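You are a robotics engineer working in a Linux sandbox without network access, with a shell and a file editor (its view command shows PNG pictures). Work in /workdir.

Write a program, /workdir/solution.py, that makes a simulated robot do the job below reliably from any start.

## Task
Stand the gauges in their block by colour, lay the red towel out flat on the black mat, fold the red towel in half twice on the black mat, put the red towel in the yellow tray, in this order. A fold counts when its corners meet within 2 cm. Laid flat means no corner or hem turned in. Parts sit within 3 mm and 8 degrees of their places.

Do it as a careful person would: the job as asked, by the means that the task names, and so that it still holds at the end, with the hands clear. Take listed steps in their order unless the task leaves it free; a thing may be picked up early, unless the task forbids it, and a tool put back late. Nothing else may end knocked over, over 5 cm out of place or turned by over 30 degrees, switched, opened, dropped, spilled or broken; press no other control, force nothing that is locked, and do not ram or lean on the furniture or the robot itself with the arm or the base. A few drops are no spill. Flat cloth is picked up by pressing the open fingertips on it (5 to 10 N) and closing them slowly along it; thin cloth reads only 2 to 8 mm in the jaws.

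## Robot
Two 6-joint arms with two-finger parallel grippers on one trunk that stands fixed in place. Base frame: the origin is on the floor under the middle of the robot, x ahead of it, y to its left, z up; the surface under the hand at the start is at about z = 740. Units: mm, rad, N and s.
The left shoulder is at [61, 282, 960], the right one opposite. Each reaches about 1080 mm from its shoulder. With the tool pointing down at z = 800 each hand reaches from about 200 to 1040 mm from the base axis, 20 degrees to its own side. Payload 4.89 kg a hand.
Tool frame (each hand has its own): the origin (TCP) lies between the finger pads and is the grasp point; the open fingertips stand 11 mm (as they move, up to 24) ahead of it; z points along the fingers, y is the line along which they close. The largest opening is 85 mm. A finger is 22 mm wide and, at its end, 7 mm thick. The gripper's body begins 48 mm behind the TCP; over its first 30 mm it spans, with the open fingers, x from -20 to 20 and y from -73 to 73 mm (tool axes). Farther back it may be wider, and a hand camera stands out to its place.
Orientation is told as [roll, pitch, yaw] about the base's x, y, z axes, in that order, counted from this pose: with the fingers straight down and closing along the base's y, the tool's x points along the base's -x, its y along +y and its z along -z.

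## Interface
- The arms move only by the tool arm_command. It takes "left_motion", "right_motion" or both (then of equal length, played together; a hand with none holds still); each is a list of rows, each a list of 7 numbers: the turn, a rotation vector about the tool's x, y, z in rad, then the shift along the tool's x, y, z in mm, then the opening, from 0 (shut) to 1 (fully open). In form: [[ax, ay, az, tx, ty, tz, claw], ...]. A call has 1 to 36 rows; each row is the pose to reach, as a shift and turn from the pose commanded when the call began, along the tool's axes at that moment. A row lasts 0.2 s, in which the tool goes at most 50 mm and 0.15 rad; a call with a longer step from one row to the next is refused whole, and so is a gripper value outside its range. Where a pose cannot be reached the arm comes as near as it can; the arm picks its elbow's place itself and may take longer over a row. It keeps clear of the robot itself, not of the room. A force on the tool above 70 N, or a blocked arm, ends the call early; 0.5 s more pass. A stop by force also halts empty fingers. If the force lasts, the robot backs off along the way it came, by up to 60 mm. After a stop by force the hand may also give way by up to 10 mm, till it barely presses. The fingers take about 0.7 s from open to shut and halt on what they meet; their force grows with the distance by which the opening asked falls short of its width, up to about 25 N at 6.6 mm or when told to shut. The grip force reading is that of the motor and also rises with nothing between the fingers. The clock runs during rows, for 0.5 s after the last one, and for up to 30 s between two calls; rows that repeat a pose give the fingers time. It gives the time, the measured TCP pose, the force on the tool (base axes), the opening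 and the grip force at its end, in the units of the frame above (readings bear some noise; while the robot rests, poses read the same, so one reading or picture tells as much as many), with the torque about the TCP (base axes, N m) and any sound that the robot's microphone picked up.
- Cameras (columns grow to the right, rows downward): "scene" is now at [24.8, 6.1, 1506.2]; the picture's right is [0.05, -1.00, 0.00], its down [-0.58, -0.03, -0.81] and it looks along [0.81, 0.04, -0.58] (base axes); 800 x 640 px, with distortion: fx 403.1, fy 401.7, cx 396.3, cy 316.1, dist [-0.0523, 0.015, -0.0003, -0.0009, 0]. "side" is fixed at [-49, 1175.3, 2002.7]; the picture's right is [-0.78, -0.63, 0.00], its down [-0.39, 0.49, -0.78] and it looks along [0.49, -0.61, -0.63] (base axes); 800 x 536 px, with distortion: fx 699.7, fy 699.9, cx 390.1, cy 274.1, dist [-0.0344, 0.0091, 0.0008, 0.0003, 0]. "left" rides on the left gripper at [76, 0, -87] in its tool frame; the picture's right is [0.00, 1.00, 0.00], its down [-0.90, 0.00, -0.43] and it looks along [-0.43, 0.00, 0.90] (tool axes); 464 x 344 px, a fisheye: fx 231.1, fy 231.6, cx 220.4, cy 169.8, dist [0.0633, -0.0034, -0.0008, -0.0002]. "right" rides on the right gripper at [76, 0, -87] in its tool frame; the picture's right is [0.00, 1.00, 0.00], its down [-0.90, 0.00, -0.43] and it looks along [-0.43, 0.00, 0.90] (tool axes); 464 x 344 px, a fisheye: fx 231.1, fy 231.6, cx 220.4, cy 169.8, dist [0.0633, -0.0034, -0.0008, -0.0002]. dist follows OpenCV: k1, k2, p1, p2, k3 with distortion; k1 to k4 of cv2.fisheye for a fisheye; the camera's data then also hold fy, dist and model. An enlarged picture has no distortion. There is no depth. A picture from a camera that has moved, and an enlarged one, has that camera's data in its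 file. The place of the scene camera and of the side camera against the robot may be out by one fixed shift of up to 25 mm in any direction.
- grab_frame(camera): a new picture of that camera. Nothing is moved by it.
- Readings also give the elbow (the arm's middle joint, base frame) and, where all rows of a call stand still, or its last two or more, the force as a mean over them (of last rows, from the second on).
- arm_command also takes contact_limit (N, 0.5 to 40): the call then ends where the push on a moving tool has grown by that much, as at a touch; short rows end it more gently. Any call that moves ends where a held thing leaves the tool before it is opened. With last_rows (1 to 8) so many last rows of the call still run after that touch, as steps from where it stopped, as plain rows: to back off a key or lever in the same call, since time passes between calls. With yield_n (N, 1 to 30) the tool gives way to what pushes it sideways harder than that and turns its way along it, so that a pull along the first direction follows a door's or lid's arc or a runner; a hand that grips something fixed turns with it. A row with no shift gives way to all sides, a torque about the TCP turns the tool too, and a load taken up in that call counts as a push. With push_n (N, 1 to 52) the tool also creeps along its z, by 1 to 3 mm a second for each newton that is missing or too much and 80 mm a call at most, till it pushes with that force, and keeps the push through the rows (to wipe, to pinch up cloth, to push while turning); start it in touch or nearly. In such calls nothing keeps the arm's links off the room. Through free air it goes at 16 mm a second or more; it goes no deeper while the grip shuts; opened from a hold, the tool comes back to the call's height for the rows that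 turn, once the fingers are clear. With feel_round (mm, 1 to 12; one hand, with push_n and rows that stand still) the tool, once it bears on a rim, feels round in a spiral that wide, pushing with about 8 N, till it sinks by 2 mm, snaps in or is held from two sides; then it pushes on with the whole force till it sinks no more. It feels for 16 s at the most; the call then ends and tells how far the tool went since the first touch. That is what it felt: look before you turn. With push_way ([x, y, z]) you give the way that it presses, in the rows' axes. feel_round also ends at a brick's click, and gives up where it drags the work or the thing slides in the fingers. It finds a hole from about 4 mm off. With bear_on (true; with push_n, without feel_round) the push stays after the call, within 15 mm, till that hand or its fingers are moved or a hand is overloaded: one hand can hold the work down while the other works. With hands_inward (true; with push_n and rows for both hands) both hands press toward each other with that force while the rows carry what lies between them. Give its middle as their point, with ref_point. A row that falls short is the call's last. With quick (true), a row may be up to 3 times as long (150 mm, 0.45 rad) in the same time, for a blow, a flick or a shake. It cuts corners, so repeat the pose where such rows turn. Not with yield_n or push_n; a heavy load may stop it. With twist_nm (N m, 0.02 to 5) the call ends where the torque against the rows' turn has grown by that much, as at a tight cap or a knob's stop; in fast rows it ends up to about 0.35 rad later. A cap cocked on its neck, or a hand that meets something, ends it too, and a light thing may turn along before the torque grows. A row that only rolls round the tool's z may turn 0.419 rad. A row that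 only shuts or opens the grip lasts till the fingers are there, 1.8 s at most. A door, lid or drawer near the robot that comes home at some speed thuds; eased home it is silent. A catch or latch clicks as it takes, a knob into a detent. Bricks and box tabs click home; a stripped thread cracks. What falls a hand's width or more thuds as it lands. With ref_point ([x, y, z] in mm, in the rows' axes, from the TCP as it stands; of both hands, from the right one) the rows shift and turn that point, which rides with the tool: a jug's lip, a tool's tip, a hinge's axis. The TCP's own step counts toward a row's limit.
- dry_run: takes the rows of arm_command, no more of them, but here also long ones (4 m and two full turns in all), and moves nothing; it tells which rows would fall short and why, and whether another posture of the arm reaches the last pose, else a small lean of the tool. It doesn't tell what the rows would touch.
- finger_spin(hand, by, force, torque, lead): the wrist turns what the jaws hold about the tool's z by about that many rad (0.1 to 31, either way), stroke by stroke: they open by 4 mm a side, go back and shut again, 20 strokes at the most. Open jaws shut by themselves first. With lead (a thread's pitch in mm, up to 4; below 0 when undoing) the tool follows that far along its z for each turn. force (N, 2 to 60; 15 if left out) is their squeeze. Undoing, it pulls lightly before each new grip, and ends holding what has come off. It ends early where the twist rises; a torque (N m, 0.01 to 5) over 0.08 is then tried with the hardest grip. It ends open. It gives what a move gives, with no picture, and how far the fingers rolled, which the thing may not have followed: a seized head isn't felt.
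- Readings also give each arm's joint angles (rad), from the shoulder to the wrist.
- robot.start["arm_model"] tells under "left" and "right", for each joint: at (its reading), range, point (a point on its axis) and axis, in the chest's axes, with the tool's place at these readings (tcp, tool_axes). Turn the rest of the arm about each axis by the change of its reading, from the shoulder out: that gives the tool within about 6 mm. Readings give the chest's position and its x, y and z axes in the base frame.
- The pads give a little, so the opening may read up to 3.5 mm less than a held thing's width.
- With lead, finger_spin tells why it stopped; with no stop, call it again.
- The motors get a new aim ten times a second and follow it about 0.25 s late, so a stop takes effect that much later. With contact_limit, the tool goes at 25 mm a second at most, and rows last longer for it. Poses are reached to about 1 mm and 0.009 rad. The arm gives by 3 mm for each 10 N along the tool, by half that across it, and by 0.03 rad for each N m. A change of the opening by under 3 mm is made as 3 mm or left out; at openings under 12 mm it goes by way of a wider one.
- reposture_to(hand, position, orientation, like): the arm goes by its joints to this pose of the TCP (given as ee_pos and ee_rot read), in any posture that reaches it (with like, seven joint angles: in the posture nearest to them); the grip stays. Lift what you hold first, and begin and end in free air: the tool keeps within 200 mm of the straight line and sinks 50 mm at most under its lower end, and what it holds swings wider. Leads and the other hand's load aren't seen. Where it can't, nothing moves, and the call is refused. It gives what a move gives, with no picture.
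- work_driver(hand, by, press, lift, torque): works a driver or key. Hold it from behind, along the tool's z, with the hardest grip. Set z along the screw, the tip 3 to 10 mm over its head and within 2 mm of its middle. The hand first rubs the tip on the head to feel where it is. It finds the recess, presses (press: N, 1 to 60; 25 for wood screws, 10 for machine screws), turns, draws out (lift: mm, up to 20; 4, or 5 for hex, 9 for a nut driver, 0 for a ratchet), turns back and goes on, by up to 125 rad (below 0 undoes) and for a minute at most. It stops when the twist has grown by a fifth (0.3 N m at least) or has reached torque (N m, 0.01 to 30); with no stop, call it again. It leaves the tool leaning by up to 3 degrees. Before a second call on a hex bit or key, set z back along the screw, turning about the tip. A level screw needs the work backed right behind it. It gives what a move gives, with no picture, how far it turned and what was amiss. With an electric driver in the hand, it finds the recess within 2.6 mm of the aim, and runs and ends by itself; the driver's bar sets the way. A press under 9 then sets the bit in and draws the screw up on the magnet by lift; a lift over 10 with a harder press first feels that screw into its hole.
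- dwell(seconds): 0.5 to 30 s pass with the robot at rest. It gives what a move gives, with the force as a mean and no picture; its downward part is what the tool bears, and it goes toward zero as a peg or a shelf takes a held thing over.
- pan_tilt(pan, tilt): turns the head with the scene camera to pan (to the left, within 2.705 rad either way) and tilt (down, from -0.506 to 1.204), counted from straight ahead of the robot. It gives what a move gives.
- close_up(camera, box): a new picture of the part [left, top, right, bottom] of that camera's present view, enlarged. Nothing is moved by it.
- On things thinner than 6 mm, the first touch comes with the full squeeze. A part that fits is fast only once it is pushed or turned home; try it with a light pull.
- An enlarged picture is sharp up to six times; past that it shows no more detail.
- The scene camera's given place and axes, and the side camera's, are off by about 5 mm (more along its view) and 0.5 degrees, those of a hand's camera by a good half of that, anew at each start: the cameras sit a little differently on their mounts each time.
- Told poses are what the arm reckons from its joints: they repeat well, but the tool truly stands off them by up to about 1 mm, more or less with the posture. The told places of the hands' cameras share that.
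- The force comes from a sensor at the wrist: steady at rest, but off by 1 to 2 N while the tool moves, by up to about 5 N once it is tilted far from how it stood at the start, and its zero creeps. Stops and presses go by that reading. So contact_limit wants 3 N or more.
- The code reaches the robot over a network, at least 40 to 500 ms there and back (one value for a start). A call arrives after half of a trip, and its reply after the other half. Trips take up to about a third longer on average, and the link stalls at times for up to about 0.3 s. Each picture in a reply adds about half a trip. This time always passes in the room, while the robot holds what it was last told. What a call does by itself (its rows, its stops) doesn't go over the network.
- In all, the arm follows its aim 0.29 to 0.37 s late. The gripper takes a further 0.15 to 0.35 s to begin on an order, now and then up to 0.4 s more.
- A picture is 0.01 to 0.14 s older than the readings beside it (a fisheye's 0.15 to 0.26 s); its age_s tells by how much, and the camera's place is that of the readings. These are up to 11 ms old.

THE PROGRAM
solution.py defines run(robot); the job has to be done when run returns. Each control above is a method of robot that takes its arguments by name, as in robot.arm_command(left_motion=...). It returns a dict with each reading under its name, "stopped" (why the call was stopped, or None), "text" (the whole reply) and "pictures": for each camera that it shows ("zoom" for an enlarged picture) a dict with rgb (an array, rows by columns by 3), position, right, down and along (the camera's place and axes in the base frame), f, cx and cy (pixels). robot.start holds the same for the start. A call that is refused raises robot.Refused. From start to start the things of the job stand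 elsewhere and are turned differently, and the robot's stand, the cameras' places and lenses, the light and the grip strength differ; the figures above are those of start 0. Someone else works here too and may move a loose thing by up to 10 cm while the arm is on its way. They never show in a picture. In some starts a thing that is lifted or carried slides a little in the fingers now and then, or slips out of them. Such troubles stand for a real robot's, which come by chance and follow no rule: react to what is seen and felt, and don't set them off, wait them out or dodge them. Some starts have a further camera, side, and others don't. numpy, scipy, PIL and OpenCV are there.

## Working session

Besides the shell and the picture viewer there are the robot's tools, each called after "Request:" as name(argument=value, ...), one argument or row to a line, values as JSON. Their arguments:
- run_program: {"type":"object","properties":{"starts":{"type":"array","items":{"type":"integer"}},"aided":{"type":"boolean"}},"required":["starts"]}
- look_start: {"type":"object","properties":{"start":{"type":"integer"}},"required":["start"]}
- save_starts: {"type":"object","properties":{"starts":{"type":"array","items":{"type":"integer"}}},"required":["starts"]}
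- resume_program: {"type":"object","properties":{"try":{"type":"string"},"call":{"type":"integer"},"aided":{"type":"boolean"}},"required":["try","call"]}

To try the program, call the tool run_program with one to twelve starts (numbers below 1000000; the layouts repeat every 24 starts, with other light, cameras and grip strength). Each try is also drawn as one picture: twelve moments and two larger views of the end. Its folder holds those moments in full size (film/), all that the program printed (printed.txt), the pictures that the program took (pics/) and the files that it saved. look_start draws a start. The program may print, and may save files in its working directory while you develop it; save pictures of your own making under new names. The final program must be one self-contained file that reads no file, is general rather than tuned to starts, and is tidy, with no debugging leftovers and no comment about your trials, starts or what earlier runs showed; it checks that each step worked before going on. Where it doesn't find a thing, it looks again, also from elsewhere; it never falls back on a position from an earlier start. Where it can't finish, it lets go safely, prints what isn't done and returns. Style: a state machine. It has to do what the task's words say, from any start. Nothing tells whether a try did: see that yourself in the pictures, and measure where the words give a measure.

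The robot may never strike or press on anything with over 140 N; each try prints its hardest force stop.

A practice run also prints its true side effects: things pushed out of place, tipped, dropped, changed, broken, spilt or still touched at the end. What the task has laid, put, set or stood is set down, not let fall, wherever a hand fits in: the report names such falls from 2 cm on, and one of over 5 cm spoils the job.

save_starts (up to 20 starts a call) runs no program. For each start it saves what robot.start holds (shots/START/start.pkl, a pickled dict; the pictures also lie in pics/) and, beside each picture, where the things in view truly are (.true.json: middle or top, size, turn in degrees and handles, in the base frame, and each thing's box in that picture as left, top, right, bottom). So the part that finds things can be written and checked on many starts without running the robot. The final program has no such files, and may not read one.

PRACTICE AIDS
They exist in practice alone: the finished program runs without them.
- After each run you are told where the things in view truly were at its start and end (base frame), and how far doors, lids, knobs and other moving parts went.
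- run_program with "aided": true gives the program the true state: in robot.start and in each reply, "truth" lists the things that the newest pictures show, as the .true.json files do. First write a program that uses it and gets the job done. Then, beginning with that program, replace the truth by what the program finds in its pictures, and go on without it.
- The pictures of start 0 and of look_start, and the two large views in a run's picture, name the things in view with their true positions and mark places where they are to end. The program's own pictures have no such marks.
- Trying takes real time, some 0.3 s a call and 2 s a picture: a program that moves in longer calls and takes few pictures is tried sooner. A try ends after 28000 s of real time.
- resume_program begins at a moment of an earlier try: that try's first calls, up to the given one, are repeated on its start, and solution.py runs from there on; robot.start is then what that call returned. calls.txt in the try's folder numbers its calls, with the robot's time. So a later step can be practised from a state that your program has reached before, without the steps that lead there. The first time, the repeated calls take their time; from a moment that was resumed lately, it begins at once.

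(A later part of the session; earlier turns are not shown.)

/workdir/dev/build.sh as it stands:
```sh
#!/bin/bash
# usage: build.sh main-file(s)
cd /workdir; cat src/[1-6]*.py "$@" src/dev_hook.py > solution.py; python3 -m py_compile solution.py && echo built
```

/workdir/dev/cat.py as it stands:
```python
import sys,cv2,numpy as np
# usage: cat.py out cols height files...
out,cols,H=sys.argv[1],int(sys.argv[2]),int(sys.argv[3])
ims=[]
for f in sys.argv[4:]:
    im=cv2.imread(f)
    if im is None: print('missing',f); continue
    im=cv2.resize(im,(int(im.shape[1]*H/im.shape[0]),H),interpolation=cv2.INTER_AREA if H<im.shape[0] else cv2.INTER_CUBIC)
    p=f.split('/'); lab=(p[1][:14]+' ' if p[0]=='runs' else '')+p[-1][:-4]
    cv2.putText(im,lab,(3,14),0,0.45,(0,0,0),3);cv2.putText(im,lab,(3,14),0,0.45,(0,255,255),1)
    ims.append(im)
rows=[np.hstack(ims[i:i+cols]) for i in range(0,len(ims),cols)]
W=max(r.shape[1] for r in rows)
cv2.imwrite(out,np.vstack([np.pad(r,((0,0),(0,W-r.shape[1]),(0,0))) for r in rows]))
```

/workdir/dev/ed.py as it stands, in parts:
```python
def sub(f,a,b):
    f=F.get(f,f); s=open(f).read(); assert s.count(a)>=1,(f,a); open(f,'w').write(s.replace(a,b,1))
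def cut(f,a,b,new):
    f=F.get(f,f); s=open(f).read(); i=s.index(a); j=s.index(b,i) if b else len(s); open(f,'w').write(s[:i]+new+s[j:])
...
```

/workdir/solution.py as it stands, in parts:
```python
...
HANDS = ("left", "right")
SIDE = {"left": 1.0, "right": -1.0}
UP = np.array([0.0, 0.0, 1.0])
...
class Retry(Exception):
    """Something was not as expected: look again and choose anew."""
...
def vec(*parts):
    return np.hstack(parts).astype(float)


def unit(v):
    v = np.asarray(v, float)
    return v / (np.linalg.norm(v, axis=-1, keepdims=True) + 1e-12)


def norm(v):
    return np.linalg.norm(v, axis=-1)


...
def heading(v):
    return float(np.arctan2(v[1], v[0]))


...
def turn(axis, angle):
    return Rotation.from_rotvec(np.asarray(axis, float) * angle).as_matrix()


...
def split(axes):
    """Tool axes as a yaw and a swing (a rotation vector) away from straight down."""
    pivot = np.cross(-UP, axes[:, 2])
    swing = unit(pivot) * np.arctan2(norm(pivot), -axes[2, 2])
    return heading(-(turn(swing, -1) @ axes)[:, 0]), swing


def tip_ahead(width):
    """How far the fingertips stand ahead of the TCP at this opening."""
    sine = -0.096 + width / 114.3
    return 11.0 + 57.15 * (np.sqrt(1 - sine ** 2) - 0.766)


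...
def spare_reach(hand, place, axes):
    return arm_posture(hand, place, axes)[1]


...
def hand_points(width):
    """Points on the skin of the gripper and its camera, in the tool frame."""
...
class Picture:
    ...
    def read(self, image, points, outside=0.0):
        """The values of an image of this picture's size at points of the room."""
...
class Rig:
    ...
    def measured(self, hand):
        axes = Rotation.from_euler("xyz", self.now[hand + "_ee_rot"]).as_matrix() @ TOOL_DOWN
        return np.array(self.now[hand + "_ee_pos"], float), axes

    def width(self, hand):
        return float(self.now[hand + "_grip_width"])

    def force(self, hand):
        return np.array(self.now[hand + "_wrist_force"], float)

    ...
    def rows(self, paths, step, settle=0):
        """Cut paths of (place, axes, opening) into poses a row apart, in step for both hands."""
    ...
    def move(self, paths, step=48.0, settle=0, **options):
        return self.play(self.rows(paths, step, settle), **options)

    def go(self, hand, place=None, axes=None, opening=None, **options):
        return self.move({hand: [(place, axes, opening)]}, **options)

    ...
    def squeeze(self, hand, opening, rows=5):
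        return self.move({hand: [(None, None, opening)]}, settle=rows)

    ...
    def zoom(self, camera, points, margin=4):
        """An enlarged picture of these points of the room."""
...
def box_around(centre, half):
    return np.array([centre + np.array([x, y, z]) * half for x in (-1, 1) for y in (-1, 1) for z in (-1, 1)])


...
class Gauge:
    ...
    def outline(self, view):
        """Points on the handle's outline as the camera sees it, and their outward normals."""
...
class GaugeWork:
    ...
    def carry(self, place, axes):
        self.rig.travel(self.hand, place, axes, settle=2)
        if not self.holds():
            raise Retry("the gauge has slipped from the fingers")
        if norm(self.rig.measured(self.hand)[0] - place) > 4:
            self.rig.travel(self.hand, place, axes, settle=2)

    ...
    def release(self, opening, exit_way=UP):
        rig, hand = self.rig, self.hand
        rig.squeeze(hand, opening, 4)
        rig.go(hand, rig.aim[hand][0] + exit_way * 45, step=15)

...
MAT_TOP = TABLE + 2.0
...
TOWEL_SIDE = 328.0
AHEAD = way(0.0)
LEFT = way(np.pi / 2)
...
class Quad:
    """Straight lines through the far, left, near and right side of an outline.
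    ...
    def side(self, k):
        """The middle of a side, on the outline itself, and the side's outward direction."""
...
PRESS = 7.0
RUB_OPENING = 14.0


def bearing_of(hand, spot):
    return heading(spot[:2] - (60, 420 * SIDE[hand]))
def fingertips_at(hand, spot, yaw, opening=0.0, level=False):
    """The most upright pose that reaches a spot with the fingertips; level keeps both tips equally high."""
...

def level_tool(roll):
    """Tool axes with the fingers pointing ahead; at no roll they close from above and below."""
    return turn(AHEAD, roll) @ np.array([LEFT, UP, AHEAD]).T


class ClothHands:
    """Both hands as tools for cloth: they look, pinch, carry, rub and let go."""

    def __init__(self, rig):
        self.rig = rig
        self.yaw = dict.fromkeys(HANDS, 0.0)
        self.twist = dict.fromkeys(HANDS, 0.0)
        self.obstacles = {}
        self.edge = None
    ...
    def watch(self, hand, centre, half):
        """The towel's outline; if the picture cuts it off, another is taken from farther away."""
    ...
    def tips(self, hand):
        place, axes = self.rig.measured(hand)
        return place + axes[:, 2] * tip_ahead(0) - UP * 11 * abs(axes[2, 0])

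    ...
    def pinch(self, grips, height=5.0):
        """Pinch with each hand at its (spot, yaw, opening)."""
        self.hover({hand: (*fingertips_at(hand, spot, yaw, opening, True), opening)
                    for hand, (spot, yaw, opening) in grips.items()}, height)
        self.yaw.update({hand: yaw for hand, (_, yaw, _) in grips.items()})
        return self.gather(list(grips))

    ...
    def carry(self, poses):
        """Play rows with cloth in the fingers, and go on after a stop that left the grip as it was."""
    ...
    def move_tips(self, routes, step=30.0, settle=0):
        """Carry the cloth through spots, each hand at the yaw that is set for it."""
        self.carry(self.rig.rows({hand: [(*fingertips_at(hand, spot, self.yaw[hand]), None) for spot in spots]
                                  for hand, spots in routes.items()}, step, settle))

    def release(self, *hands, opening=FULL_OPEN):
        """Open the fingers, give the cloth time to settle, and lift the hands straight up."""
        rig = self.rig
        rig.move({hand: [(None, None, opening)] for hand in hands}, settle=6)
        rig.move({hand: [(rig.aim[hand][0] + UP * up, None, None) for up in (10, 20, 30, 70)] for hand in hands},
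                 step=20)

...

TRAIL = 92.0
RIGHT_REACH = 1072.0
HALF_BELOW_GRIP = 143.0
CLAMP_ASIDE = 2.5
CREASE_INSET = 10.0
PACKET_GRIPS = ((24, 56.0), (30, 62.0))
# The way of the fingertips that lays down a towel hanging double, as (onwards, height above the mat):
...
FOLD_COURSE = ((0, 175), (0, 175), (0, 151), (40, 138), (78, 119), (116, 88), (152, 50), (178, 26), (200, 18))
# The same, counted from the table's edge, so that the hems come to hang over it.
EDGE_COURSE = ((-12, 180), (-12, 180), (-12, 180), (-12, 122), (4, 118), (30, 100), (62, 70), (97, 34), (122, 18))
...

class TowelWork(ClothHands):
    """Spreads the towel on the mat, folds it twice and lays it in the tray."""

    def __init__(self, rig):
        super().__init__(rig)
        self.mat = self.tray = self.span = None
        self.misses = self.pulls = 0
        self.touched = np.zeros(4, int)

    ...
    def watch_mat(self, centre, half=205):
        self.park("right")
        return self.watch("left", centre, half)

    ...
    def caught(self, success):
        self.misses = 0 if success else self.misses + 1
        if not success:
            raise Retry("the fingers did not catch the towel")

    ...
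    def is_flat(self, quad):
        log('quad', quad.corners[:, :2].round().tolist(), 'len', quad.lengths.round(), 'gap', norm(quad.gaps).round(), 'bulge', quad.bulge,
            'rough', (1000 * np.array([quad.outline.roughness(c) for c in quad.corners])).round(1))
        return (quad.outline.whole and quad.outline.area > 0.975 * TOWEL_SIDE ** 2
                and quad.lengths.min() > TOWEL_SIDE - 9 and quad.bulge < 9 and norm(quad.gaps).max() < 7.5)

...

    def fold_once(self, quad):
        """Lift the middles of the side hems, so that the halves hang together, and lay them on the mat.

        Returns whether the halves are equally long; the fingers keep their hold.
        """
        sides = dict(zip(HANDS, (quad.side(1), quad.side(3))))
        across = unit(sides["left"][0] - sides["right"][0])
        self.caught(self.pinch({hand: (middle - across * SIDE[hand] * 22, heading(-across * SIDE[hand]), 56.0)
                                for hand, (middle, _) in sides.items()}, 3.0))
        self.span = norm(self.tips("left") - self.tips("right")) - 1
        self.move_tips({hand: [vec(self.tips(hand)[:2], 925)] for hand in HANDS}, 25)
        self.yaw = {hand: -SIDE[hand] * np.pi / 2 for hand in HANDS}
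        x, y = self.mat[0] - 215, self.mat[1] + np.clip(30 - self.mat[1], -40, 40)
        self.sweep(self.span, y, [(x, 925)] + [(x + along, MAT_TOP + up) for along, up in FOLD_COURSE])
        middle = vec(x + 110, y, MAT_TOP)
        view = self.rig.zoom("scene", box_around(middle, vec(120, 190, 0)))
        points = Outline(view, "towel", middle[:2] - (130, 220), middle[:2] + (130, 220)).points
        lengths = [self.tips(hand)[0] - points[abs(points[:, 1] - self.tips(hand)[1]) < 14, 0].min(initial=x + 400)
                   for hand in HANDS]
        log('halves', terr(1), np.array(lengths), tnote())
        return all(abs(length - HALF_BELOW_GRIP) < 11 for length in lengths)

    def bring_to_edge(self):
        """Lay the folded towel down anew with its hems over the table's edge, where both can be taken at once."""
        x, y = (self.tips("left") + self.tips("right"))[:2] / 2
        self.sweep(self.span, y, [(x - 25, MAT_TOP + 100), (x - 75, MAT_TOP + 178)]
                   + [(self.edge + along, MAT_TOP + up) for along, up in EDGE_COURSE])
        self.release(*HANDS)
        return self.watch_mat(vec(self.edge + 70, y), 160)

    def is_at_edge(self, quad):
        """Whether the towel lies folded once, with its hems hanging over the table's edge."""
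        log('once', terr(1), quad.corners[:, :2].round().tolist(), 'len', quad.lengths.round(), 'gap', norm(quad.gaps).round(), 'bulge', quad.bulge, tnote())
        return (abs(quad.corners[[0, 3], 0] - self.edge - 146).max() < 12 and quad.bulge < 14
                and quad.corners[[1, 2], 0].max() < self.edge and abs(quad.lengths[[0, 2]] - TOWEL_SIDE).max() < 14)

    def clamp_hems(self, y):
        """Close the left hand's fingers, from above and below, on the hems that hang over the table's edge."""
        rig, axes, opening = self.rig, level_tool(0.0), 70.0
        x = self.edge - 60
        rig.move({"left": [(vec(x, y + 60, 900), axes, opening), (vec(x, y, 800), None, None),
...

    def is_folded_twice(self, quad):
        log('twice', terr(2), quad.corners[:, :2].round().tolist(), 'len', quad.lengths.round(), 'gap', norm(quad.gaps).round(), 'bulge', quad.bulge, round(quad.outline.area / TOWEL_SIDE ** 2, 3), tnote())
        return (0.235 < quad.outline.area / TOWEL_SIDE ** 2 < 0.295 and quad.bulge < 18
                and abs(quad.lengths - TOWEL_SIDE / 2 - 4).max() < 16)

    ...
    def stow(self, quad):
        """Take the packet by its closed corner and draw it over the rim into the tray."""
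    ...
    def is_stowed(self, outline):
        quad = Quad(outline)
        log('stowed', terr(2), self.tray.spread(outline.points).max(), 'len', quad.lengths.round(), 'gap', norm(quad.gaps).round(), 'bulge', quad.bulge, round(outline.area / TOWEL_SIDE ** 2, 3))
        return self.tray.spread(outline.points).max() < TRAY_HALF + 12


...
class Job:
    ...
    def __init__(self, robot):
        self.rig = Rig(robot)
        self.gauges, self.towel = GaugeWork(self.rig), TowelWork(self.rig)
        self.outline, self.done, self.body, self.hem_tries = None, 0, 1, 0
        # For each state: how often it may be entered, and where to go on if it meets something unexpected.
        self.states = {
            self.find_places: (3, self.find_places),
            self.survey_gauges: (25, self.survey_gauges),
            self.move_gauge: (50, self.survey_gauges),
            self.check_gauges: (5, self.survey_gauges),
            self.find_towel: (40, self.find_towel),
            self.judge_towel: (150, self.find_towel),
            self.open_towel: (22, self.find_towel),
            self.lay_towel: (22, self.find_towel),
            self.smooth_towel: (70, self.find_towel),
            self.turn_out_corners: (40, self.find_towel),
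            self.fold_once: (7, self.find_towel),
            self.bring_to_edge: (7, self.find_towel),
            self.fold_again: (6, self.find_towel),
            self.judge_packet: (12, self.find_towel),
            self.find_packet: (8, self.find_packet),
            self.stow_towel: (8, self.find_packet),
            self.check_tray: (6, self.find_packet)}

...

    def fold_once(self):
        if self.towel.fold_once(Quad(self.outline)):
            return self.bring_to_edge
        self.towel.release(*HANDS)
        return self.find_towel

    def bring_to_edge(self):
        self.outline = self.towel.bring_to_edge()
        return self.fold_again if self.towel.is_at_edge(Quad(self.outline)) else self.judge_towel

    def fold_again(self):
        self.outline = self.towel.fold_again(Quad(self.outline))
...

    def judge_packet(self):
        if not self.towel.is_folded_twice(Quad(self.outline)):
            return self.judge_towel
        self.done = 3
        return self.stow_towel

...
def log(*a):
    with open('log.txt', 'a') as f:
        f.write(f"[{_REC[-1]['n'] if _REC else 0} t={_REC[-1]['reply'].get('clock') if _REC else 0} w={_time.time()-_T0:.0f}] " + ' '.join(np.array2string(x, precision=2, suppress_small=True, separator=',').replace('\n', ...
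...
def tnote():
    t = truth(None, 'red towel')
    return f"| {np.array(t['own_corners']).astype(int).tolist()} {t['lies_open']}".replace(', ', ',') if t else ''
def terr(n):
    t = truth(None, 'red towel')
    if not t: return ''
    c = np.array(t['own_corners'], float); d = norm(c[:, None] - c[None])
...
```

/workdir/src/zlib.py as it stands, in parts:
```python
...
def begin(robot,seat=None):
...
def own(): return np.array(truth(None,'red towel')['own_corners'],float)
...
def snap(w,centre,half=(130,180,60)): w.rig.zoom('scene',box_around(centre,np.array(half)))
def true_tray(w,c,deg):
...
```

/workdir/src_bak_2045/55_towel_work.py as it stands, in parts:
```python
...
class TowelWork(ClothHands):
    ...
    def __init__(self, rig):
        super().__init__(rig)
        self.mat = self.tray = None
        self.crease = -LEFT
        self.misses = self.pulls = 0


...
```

```bash
cd /workdir; cp -r src src_bak_0115
cat > /tmp/e.py <<'E'
exec(open('dev/ed.py').read())
cut('W','HALF_BELOW_GRIP = 143.0','PACKET_GRIPS','''HALF_BELOW_GRIP = 138.0
OVERHANG = 28.0
FOLD_YAW = -0.42
FOLD_AXES = turn(UP, FOLD_YAW)
''')
cut('W',"# The same, counted from the table's edge",'class TowelWork','''# The way of the end that is turned over in the second fold, as (share of the way, height, turn).
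FLIP_COURSE = ((0.0, 12, 0.15), (0.05, 40, 0.7), (0.15, 68, 1.15), (0.3, 98, 1.45), (0.5, 115, 1.8), (0.7, 95, 2.25),
               (0.85, 62, 2.7), (0.95, 34, 3.0), (1.0, 18, np.pi))


''')
cut('W','    def fold_once(self, quad):','    def is_folded_twice','''    def fold_once(self, quad):
        """Lift the middles of the side hems, so that the halves hang together, and lay them on the mat.

        They are laid askew, with the right corners over the table's edge. The right hand keeps its hold.
        """
        sides = dict(zip(HANDS, (quad.side(1), quad.side(3))))
        across = unit(sides["left"][0] - sides["right"][0])
        self.caught(self.pinch({hand: (middle - across * SIDE[hand] * 22, heading(-across * SIDE[hand]), 56.0)
                                for hand, (middle, _) in sides.items()}, 3.0))
        span = norm(self.tips("left") - self.tips("right")) - 1
        self.move_tips({hand: [vec(self.tips(hand)[:2], 925)] for hand in HANDS}, 25)
        self.yaw = {hand: FOLD_YAW - SIDE[hand] * np.pi / 2 for hand in HANDS}
        corner = vec(self.edge - OVERHANG, np.clip(self.mat[1] - 150, -200, -50), MAT_TOP)
        first = corner + FOLD_AXES @ (HALF_BELOW_GRIP - FOLD_COURSE[-1][0], TOWEL_SIDE / 2, 0)
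        self.move_tips({hand: [first + FOLD_AXES @ (along, SIDE[hand] * span / 2, up) for along, up in FOLD_COURSE]
                        for hand in HANDS}, 25, 2)
        log('halves', terr(1), tnote())
        self.release("left")
        return self.watch("left", corner + FOLD_AXES @ (60, 205, 0), 205)

    def hem_corners(self, outline):
        """Where the hems of the towel that is folded once meet its left and its right side."""
        origin = self.tips("right") * [1, 1, 0]
        points, normals = (outline.points - origin) @ FOLD_AXES, outline.normals @ FOLD_AXES
        hem = (normals[:, 0] < -0.9) & (outline.points[:, 0] > self.edge + 4) & (points[:, 0] < -80)
        band = abs(points[:, 0] + HALF_BELOW_GRIP - 52) < 14
        line = np.polyfit(points[hem, 1], points[hem, 0], 1)
        ends = [np.median(points[band & (normals[:, 1] * SIDE[hand] > 0.7), 1]) for hand in HANDS]
        return np.array([origin + FOLD_AXES @ (np.polyval(line, end), end, MAT_TOP) for end in ends])

    def is_folded_once(self, outline):
        corners = self.hem_corners(outline)
        lengths = ((self.tips("right") - corners) @ FOLD_AXES)[:, 0]
        log('once', terr(1), corners[:, :2], lengths, norm(corners[0] - corners[1]), round(outline.area / TOWEL_SIDE ** 2, 3), tnote())
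        return abs(lengths - HALF_BELOW_GRIP - 4).max() < 11 and abs(norm(corners[0] - corners[1]) - TOWEL_SIDE) < 14

    def clamp_corners(self, y):
        """Close the left hand's fingers, from above and below, on the corners that hang over the table's edge."""
        rig, opening = self.rig, 70.0
        x = self.edge - 60
        rig.move({"left": [(vec(x, y + 200, 960), None, None), (vec(x, y + 120, 900), LEVEL_TOOL, opening),
                           (vec(x, y, 790), None, None), (vec(x, y, MAT_TOP), None, None)]}, step=40, settle=2)
        goal = vec(self.edge - 4 - tip_ahead(0), y, MAT_TOP)
        rig.go("left", goal, LEVEL_TOOL, step=8, settle=2)
        if norm(rig.measured("left")[0] - goal) > 3:
            raise Retry("a hand did not get to the towel")
        rig.move({"left": [(None, None, opening * share) for share in vec(np.linspace(1, 0, 7)[1:], 0, 0, 0)]})
        log('clamped', rig.measured('left')[0], rig.width('left'), rig.force('left'), tnote())
        return rig.width("left") > 1.7

    def clamp_pose(self, spot, angle):
        """The pose that holds the clamped corners at a spot, turned over by an angle and tipped clear of the table."""
        turned = turn(FOLD_AXES[:, 0], -angle) @ LEVEL_TOOL
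        for pitch in np.arange(0, 1.2, 0.03):
            axes = turn(unit(np.cross(UP, turned[:, 2])), pitch) @ turned
            place = spot - axes[:, 2] * tip_ahead(0)
            points = hand_points(RUB_OPENING) @ axes.T + place
            if np.all((points[:, 2] > MAT_TOP + 5) | (points[:, 0] < self.edge - 3)):
                break
        return place, axes, None

    def fold_again(self, outline):
        """Turn the right end, held by its corners and its crease, over onto the left end."""
        rig, corners, across = self.rig, self.hem_corners(outline), FOLD_AXES[:, 1]
        self.caught(self.clamp_corners(corners[1, 1] + 6))
        held = np.array([rig.measured("left")[0] + AHEAD * tip_ahead(0), self.tips("right")])
        held[:, 2] = MAT_TOP
        ways = 2 * ((corners.mean(0) - held) @ across)[:, None] * across
        for part in (FLIP_COURSE,) if not SPLIT else (FLIP_COURSE[:3], FLIP_COURSE[3:5], FLIP_COURSE[5:7], FLIP_COURSE[7:]):
          paths = {hand: [] for hand in HANDS}
          for share, up, angle in part:
            near, far = held + ways * share + UP * up
            paths["left"].append(self.clamp_pose(near, angle))
            paths["right"].append((*fingertips_at("right", far + UP * 8, FOLD_YAW + np.pi / 2 - angle), None))
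          self.carry(rig.rows(paths, 20, 2))
          log('laid', terr(2), rig.width('left'), rig.measured('left')[0] - paths['left'][-1][0], rig.measured('right')[0] - paths['right'][-1][0], tnote())
          if SPLIT: rig.zoom('scene', box_around(corners.mean(0) + AHEAD * 70 + UP * 50, vec(130, 200, 60)))
        self.release("right", opening=30.0)
        log('far released', terr(2), tnote())
        rig.squeeze("left", RUB_OPENING)
        log('unclamped', terr(2), tnote())
        place, axes = rig.aim["left"]
        rig.move({"left": [(place - axes[:, 2] * 40, None, None)]}, step=5)
        log('withdrawn', terr(2), tnote())
        return self.watch_mat(corners[0] + FOLD_AXES @ (82, -82, 0), 130)

''')
sub('W','self.mat = self.tray = self.span = None','self.mat = self.tray = None')
sub('W','TRAIL = 92.0','SPLIT = False\nTRAIL = 92.0')
cut('H','def level_tool(roll):','class ClothHands','')
sub('H','RUB_OPENING = 14.0\n','RUB_OPENING = 14.0\n# Tool axes with the fingers pointing ahead and closing from above and below.\nLEVEL_TOOL = np.array([LEFT, UP, AHEAD]).T\n')
cut('J','    def fold_once(self):','    def judge_packet','''    def fold_once(self):
        self.outline = self.towel.fold_once(Quad(self.outline))
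        if not self.towel.is_folded_once(self.outline):
            raise Retry("the halves do not lie evenly")
        return self.fold_again

    def fold_again(self):
        self.outline = self.towel.fold_again(self.outline)
        return self.judge_packet

''')
sub('J','            self.bring_to_edge: (7, self.find_towel),\n','')
E
cat dev/ed.py; python3 /tmp/e.py
cat > src/z6.py <<'E'
SPLIT=True
def run(robot):
    rig,w=begin(robot,SEAT); quad=Quad(w.watch_mat(vec(own().mean(0)[:2],742))); w.is_flat(quad)
    o=w.fold_once(quad); log(w.is_folded_once(o))
    q=Quad(w.fold_again(o)); w.is_folded_twice(q)
    snap(w,q.centre,(120,120,30))
    true_tray(w,(1048,-356),-69)
    w.is_stowed(w.stow(q))
SEAT=[ 1.08,-0.3 , 1.52, 0.22, 0.01,-0.07]
E
dev/build.sh src/zlib.py src/z6.py; python3 - <<'E'
import numpy as np
np.set_printoptions(precision=2,suppress=True,linewidth=180)
import solution as S
from solution import *
w=TowelWork(None); w.edge=600.
for y in (-200,-50):
  near=vec(596,y+6,742); far=vec(572,y,742)+FOLD_AXES@(138,22,0); mid=vec(572,y,742)+FOLD_AXES@(0,164,0); held=np.array([near,far]); across=FOLD_AXES[:,1]
  ways=2*((mid-held)@across)[:,None]*across
  for share,up,angle in FLIP_COURSE:
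    n,f=held+ways*share+UP*up
    p,a,_=w.clamp_pose(n,angle); pr,ar=fingertips_at('right',f+UP*8,FOLD_YAW+np.pi/2-angle)
    A=hand_points(0)@a.T+p; B=hand_points(0)@ar.T+pr
    print(share,n,'pitch %.2f'%np.arcsin(-a[2,2]),'spare %.0f'%spare_reach('left',p,a),f,'lean %.2f'%norm(split(ar)[1]),'gap %.0f'%norm(A[:,None]-B).min())
E
```

```text
def sub(f,a,b):
    f=F.get(f,f); s=open(f).read(); assert s.count(a)>=1,(f,a); open(f,'w').write(s.replace(a,b,1))
def cut(f,a,b,new):
    f=F.get(f,f); s=open(f).read(); i=s.index(a); j=s.index(b,i) if b else len(s); open(f,'w').write(s[:i]+new+s[j:])
F=dict(B='src/10_base.py',GV='src/20_gauge_vision.py',G='src/30_gauge_work.py',V='src/40_towel_vision.py',H='src/50_towel_work.py',W='src/55_towel_work.py',J='src/60_job.py')
built
0.0 [ 596. -194.  754.] pitch 0.06 spare 54 [ 706.98 -236.18  754.  ] lean 0.00 gap 79
0.05 [ 602.06 -180.42  782.  ] pitch 0.27 spare 111 [ 712.77 -223.22  782.  ] lean 0.00 gap 86
0.15 [ 614.19 -153.26  810.  ] pitch 0.38 spare 214 [ 724.35 -197.29  810.  ] lean 0.00 gap 92
0.3 [ 632.39 -112.51  840.  ] pitch 0.42 spare 300 [ 741.72 -158.39  840.  ] lean 0.00 gap 91
0.5 [656.65 -58.19 857.  ] pitch 0.41 spare 276 [ 764.88 -106.52  857.  ] lean 0.00 gap 91
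0.7 [680.91  -3.87 837.  ] pitch 0.32 spare 268 [788.04 -54.66 837.  ] lean 0.00 gap 89
0.85 [699.1   36.87 804.  ] pitch 0.24 spare 158 [805.41 -15.76 804.  ] lean 0.00 gap 79
0.95 [711.23  64.04 776.  ] pitch 0.54 spare 173 [816.99  10.17 776.  ] lean 0.00 gap 60
1.0 [717.3   77.62 760.  ] pitch 0.69 spare 201 [822.78  23.13 760.  ] lean 0.00 gap 46
0.0 [596. -44. 754.] pitch 0.06 spare 107 [706.98 -86.18 754.  ] lean 0.00 gap 79
0.05 [602.06 -30.42 782.  ] pitch 0.27 spare 177 [712.77 -73.22 782.  ] lean 0.00 gap 86
0.15 [614.19  -3.26 810.  ] pitch 0.38 spare 247 [724.35 -47.29 810.  ] lean 0.00 gap 92
0.3 [632.39  37.49 840.  ] pitch 0.42 spare 207 [741.72  -8.39 840.  ] lean 0.00 gap 91
0.5 [656.65  91.81 857.  ] pitch 0.41 spare 184 [764.88  43.48 857.  ] lean 0.00 gap 91
0.7 [680.91 146.13 837.  ] pitch 0.32 spare 139 [788.04  95.34 837.  ] lean 0.00 gap 89
0.85 [699.1  186.87 804.  ] pitch 0.24 spare 52 [805.41 134.24 804.  ] lean 0.08 gap 76
0.95 [711.23 214.04 776.  ] pitch 0.54 spare 91 [816.99 160.17 776.  ] lean 0.16 gap 58
1.0 [717.3  227.62 760.  ] pitch 0.69 spare 131 [822.78 173.13 760.  ] lean 0.24 gap 43
```

Request:
resume_program(
  try="038_start46",
  call=74,
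  aided=true,
)

```text
start 46: the program ran to its end; ended at 350 s after 47 calls; force stops 0; side effects: none; picture: runs/044_start46/film.png
truly, at the start (base frame, mm): red pin gauge middle [716.0, 361.0, 750.0], turned -164.0 degrees; orange pin gauge middle [840.0, 319.0, 774.0], turned -90.0 degrees; yellow pin gauge middle [738.0, 278.0, 770.0], turned 155.0 degrees; green pin gauge middle [840.0, 419.0, 774.0], turned -90.0 degrees; blue pin gauge middle [863.0, 491.0, 770.0], turned -4.0 degrees; black pin gauge middle [840.0, 369.0, 774.0], turned -90.0 degrees; red towel middle [737.0, -334.0, 761.0], its own corners [[725.0, -372.0, 741.0], [768.0, -419.0, 764.0], [785.0, -398.0, 760.0], [668.0, -281.0, 755.0]], 23% lying open; black mat top [850.0, 30.0, 742.0], turned -90.0 degrees; towel tray top [1048.0, -356.0, 744.0], turned -69.0 degrees
truly, at the end (base frame, mm): red pin gauge middle [716.0, 361.0, 750.0], turned -164.0 degrees; orange pin gauge middle [840.0, 319.0, 774.0], turned -90.0 degrees; yellow pin gauge middle [738.0, 278.0, 770.0], turned 155.0 degrees; green pin gauge middle [840.0, 419.0, 774.0], turned -90.0 degrees; blue pin gauge middle [863.0, 491.0, 770.0], turned -4.0 degrees; black pin gauge middle [840.0, 369.0, 774.0], turned -90.0 degrees; red towel middle [1047.0, -379.0, 750.0], its own corners [[947.0, -334.0, 750.0], [948.0, -335.0, 751.0], [949.0, -340.0, 755.0], [946.0, -334.0, 745.0]], 24% lying open; black mat top [850.0, 30.0, 742.0], turned -90.0 degrees; towel tray top [1048.0, -356.0, 744.0], turned -69.0 degrees; yellow tray middle [1048.0, -356.0, 755.0], turned -69.0 degrees
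```

```bash
cd /workdir; cut -c1-260 runs/044_start46/log.txt; ls runs/044_start46/pics | grep zoom
```

```text
[6 t=None w=601] outline left 1.00 True | [[660,198,747],[652,-125,743],[979,-130,747],[987,188,746]] 1.0
[6 t=None w=601] quad [[990.0, 191.0], [657.0, 200.0], [655.0, -130.0], [979.0, -133.0]] len [325.,332.,331.,324.] gap [2.,3.,3.,0.] bulge 5.09 rough [11.9,11.1,17.5,11.3]
[9 t=239.4 w=655] pinched [('left', array([822., 173., 755.]), 2.3), ('right', array([ 817., -111.,  756.]), 2.3)] | [[677,198,748],[670,-128,743],[958,-134,749],[967,193,745]] 0.91
[11 t=248.9 w=699] halves ERR1=8 | [[702,181,749],[571,-114,731],[574,-116,726],[707,182,743]] 0.49
[15 t=None w=740] outline left 0.51 True | [[702,181,749],[571,-114,731],[574,-116,726],[707,182,743]] 0.5
[15 t=None w=740] once ERR1=8 [[ 699.81, 184.63], [ 561.04,-113.65]] [145.32,150.41] 328.98 0.51 | [[702,181,749],[571,-114,731],[574,-116,726],[707,182,743]] 0.5
[15 t=None w=740] True
[18 t=272.8 w=781] clamped [ 572.1,-107.7, 741.9] 2.90 [ 3.8,-1.4, 1.9] | [[702,181,749],[568,-115,742],[570,-117,742],[707,182,743]] 0.5
[19 t=276.2 w=794] laid ERR2=287 2.90 [0.93,0.25,0.93] [-1.83, 0.46,-0.11] | [[701,179,749],[591,-64,826],[593,-68,829],[706,181,743]] 0.43
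[21 t=279.0 w=813] laid ERR2=208 2.90 [0.08,0.86,0.33] [-2.24, 1.1 , 0.19] | [[701,179,749],[636,38,872],[639,37,878],[706,181,743]] 0.31
[23 t=282.1 w=835] laid ERR2=84 2.90 [-0.24,-0.19,-0.32] [-1.95,-0.16, 0.29] | [[701,179,749],[681,138,811],[686,142,815],[706,181,743]] 0.27
[25 t=284.8 w=855] laid ERR2=35 2.90 [-0.2 ,-0.29,-0.45] [-1.38,-0.01,-0.18] | [[701,179,749],[702,174,777],[710,180,777],[706,181,743]] 0.26
[28 t=289.5 w=879] far released ERR2=35 | [[701,179,749],[702,174,777],[709,180,777],[706,181,743]] 0.26
[29 t=291.9 w=887] unclamped ERR2=32 | [[701,179,749],[700,176,772],[707,179,775],[706,181,743]] 0.26
[30 t=294.3 w=895] withdrawn ERR2=13 | [[701,179,747],[696,183,750],[700,185,754],[706,181,743]] 0.26
[33 t=None w=905] outline left 0.27 True | [[701,179,747],[696,183,750],[700,185,754],[706,181,743]] 0.26
[33 t=None w=905] twice ERR2=13 [[856.0, 126.0], [699.0, 189.0], [635.0, 35.0], [789.0, -30.0]] len [169.,169.,167.,167.] gap [7.,2.,3.,1.] bulge 4.04 0.27 | [[701,179,747],[696,183,750],[700,185,754],[706,181,743]] 0.26
[36 t=None w=912] tray [1051.36,-365.46] [251.73,292.67] 20.86 True [1048.0, -356.0, 744.0]
[39 t=325.9 w=993] pinched [('right', array([779.,  -7., 756.]), 4.0)] | [[703,174,747],[702,175,749],[702,172,751],[705,176,743]] 0.22
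[39 t=325.9 w=993] regrip 4.00 ERR2=9 | [[703,174,747],[702,175,749],[702,172,751],[705,176,743]] 0.22
[40 t=332.2 w=1025] at rim ERR2=9 | [[798,-135,746],[799,-136,748],[800,-139,749],[799,-132,743]] 0.2
[41 t=None w=1027] tray [1056.32,-359.81] [238.02,286.71] 20.58 True [1048.0, -356.0, 744.0]
[42 t=337.7 w=1061] in tray ERR2=14 [1124.54,-413.18, 761.76] 0.72 [-0.8, 0.7, 0.5] | [[947,-335,749],[948,-336,751],[950,-341,757],[947,-335,745]] 0.22
[47 t=None w=1092] outline right 0.24 True | [[947,-334,750],[948,-335,751],[949,-340,755],[946,-334,745]] 0.24
[47 t=None w=1092] stowed ERR2=12 108.06 len [161.,165.,168.,173.] gap [2.,5.,3.,2.] bulge 17.39 0.24
099_zoom.json
099_zoom.png
105_zoom.json
105_zoom.png
116_zoom.json
116_zoom.png
122_zoom.json
122_zoom.png
124_zoom.json
124_zoom.png
127_zoom.json
127_zoom.png
129_zoom.json
129_zoom.png
137_zoom.json
137_zoom.png
138_zoom.json
138_zoom.png
140_zoom.json
140_zoom.png
146_zoom.json
146_zoom.png
153_zoom.json
153_zoom.png
```

```bash
cd /workdir; cd runs/044_start46/pics; python3 ../../../dev/cat.py /workdir/dev/v.png 3 400 116_zoom.png 122_zoom.png 124_zoom.png 127_zoom.png 129_zoom.png 137_zoom.png 138_zoom.png 146_zoom.png 153_zoom.png
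```

```text
(no output)
```

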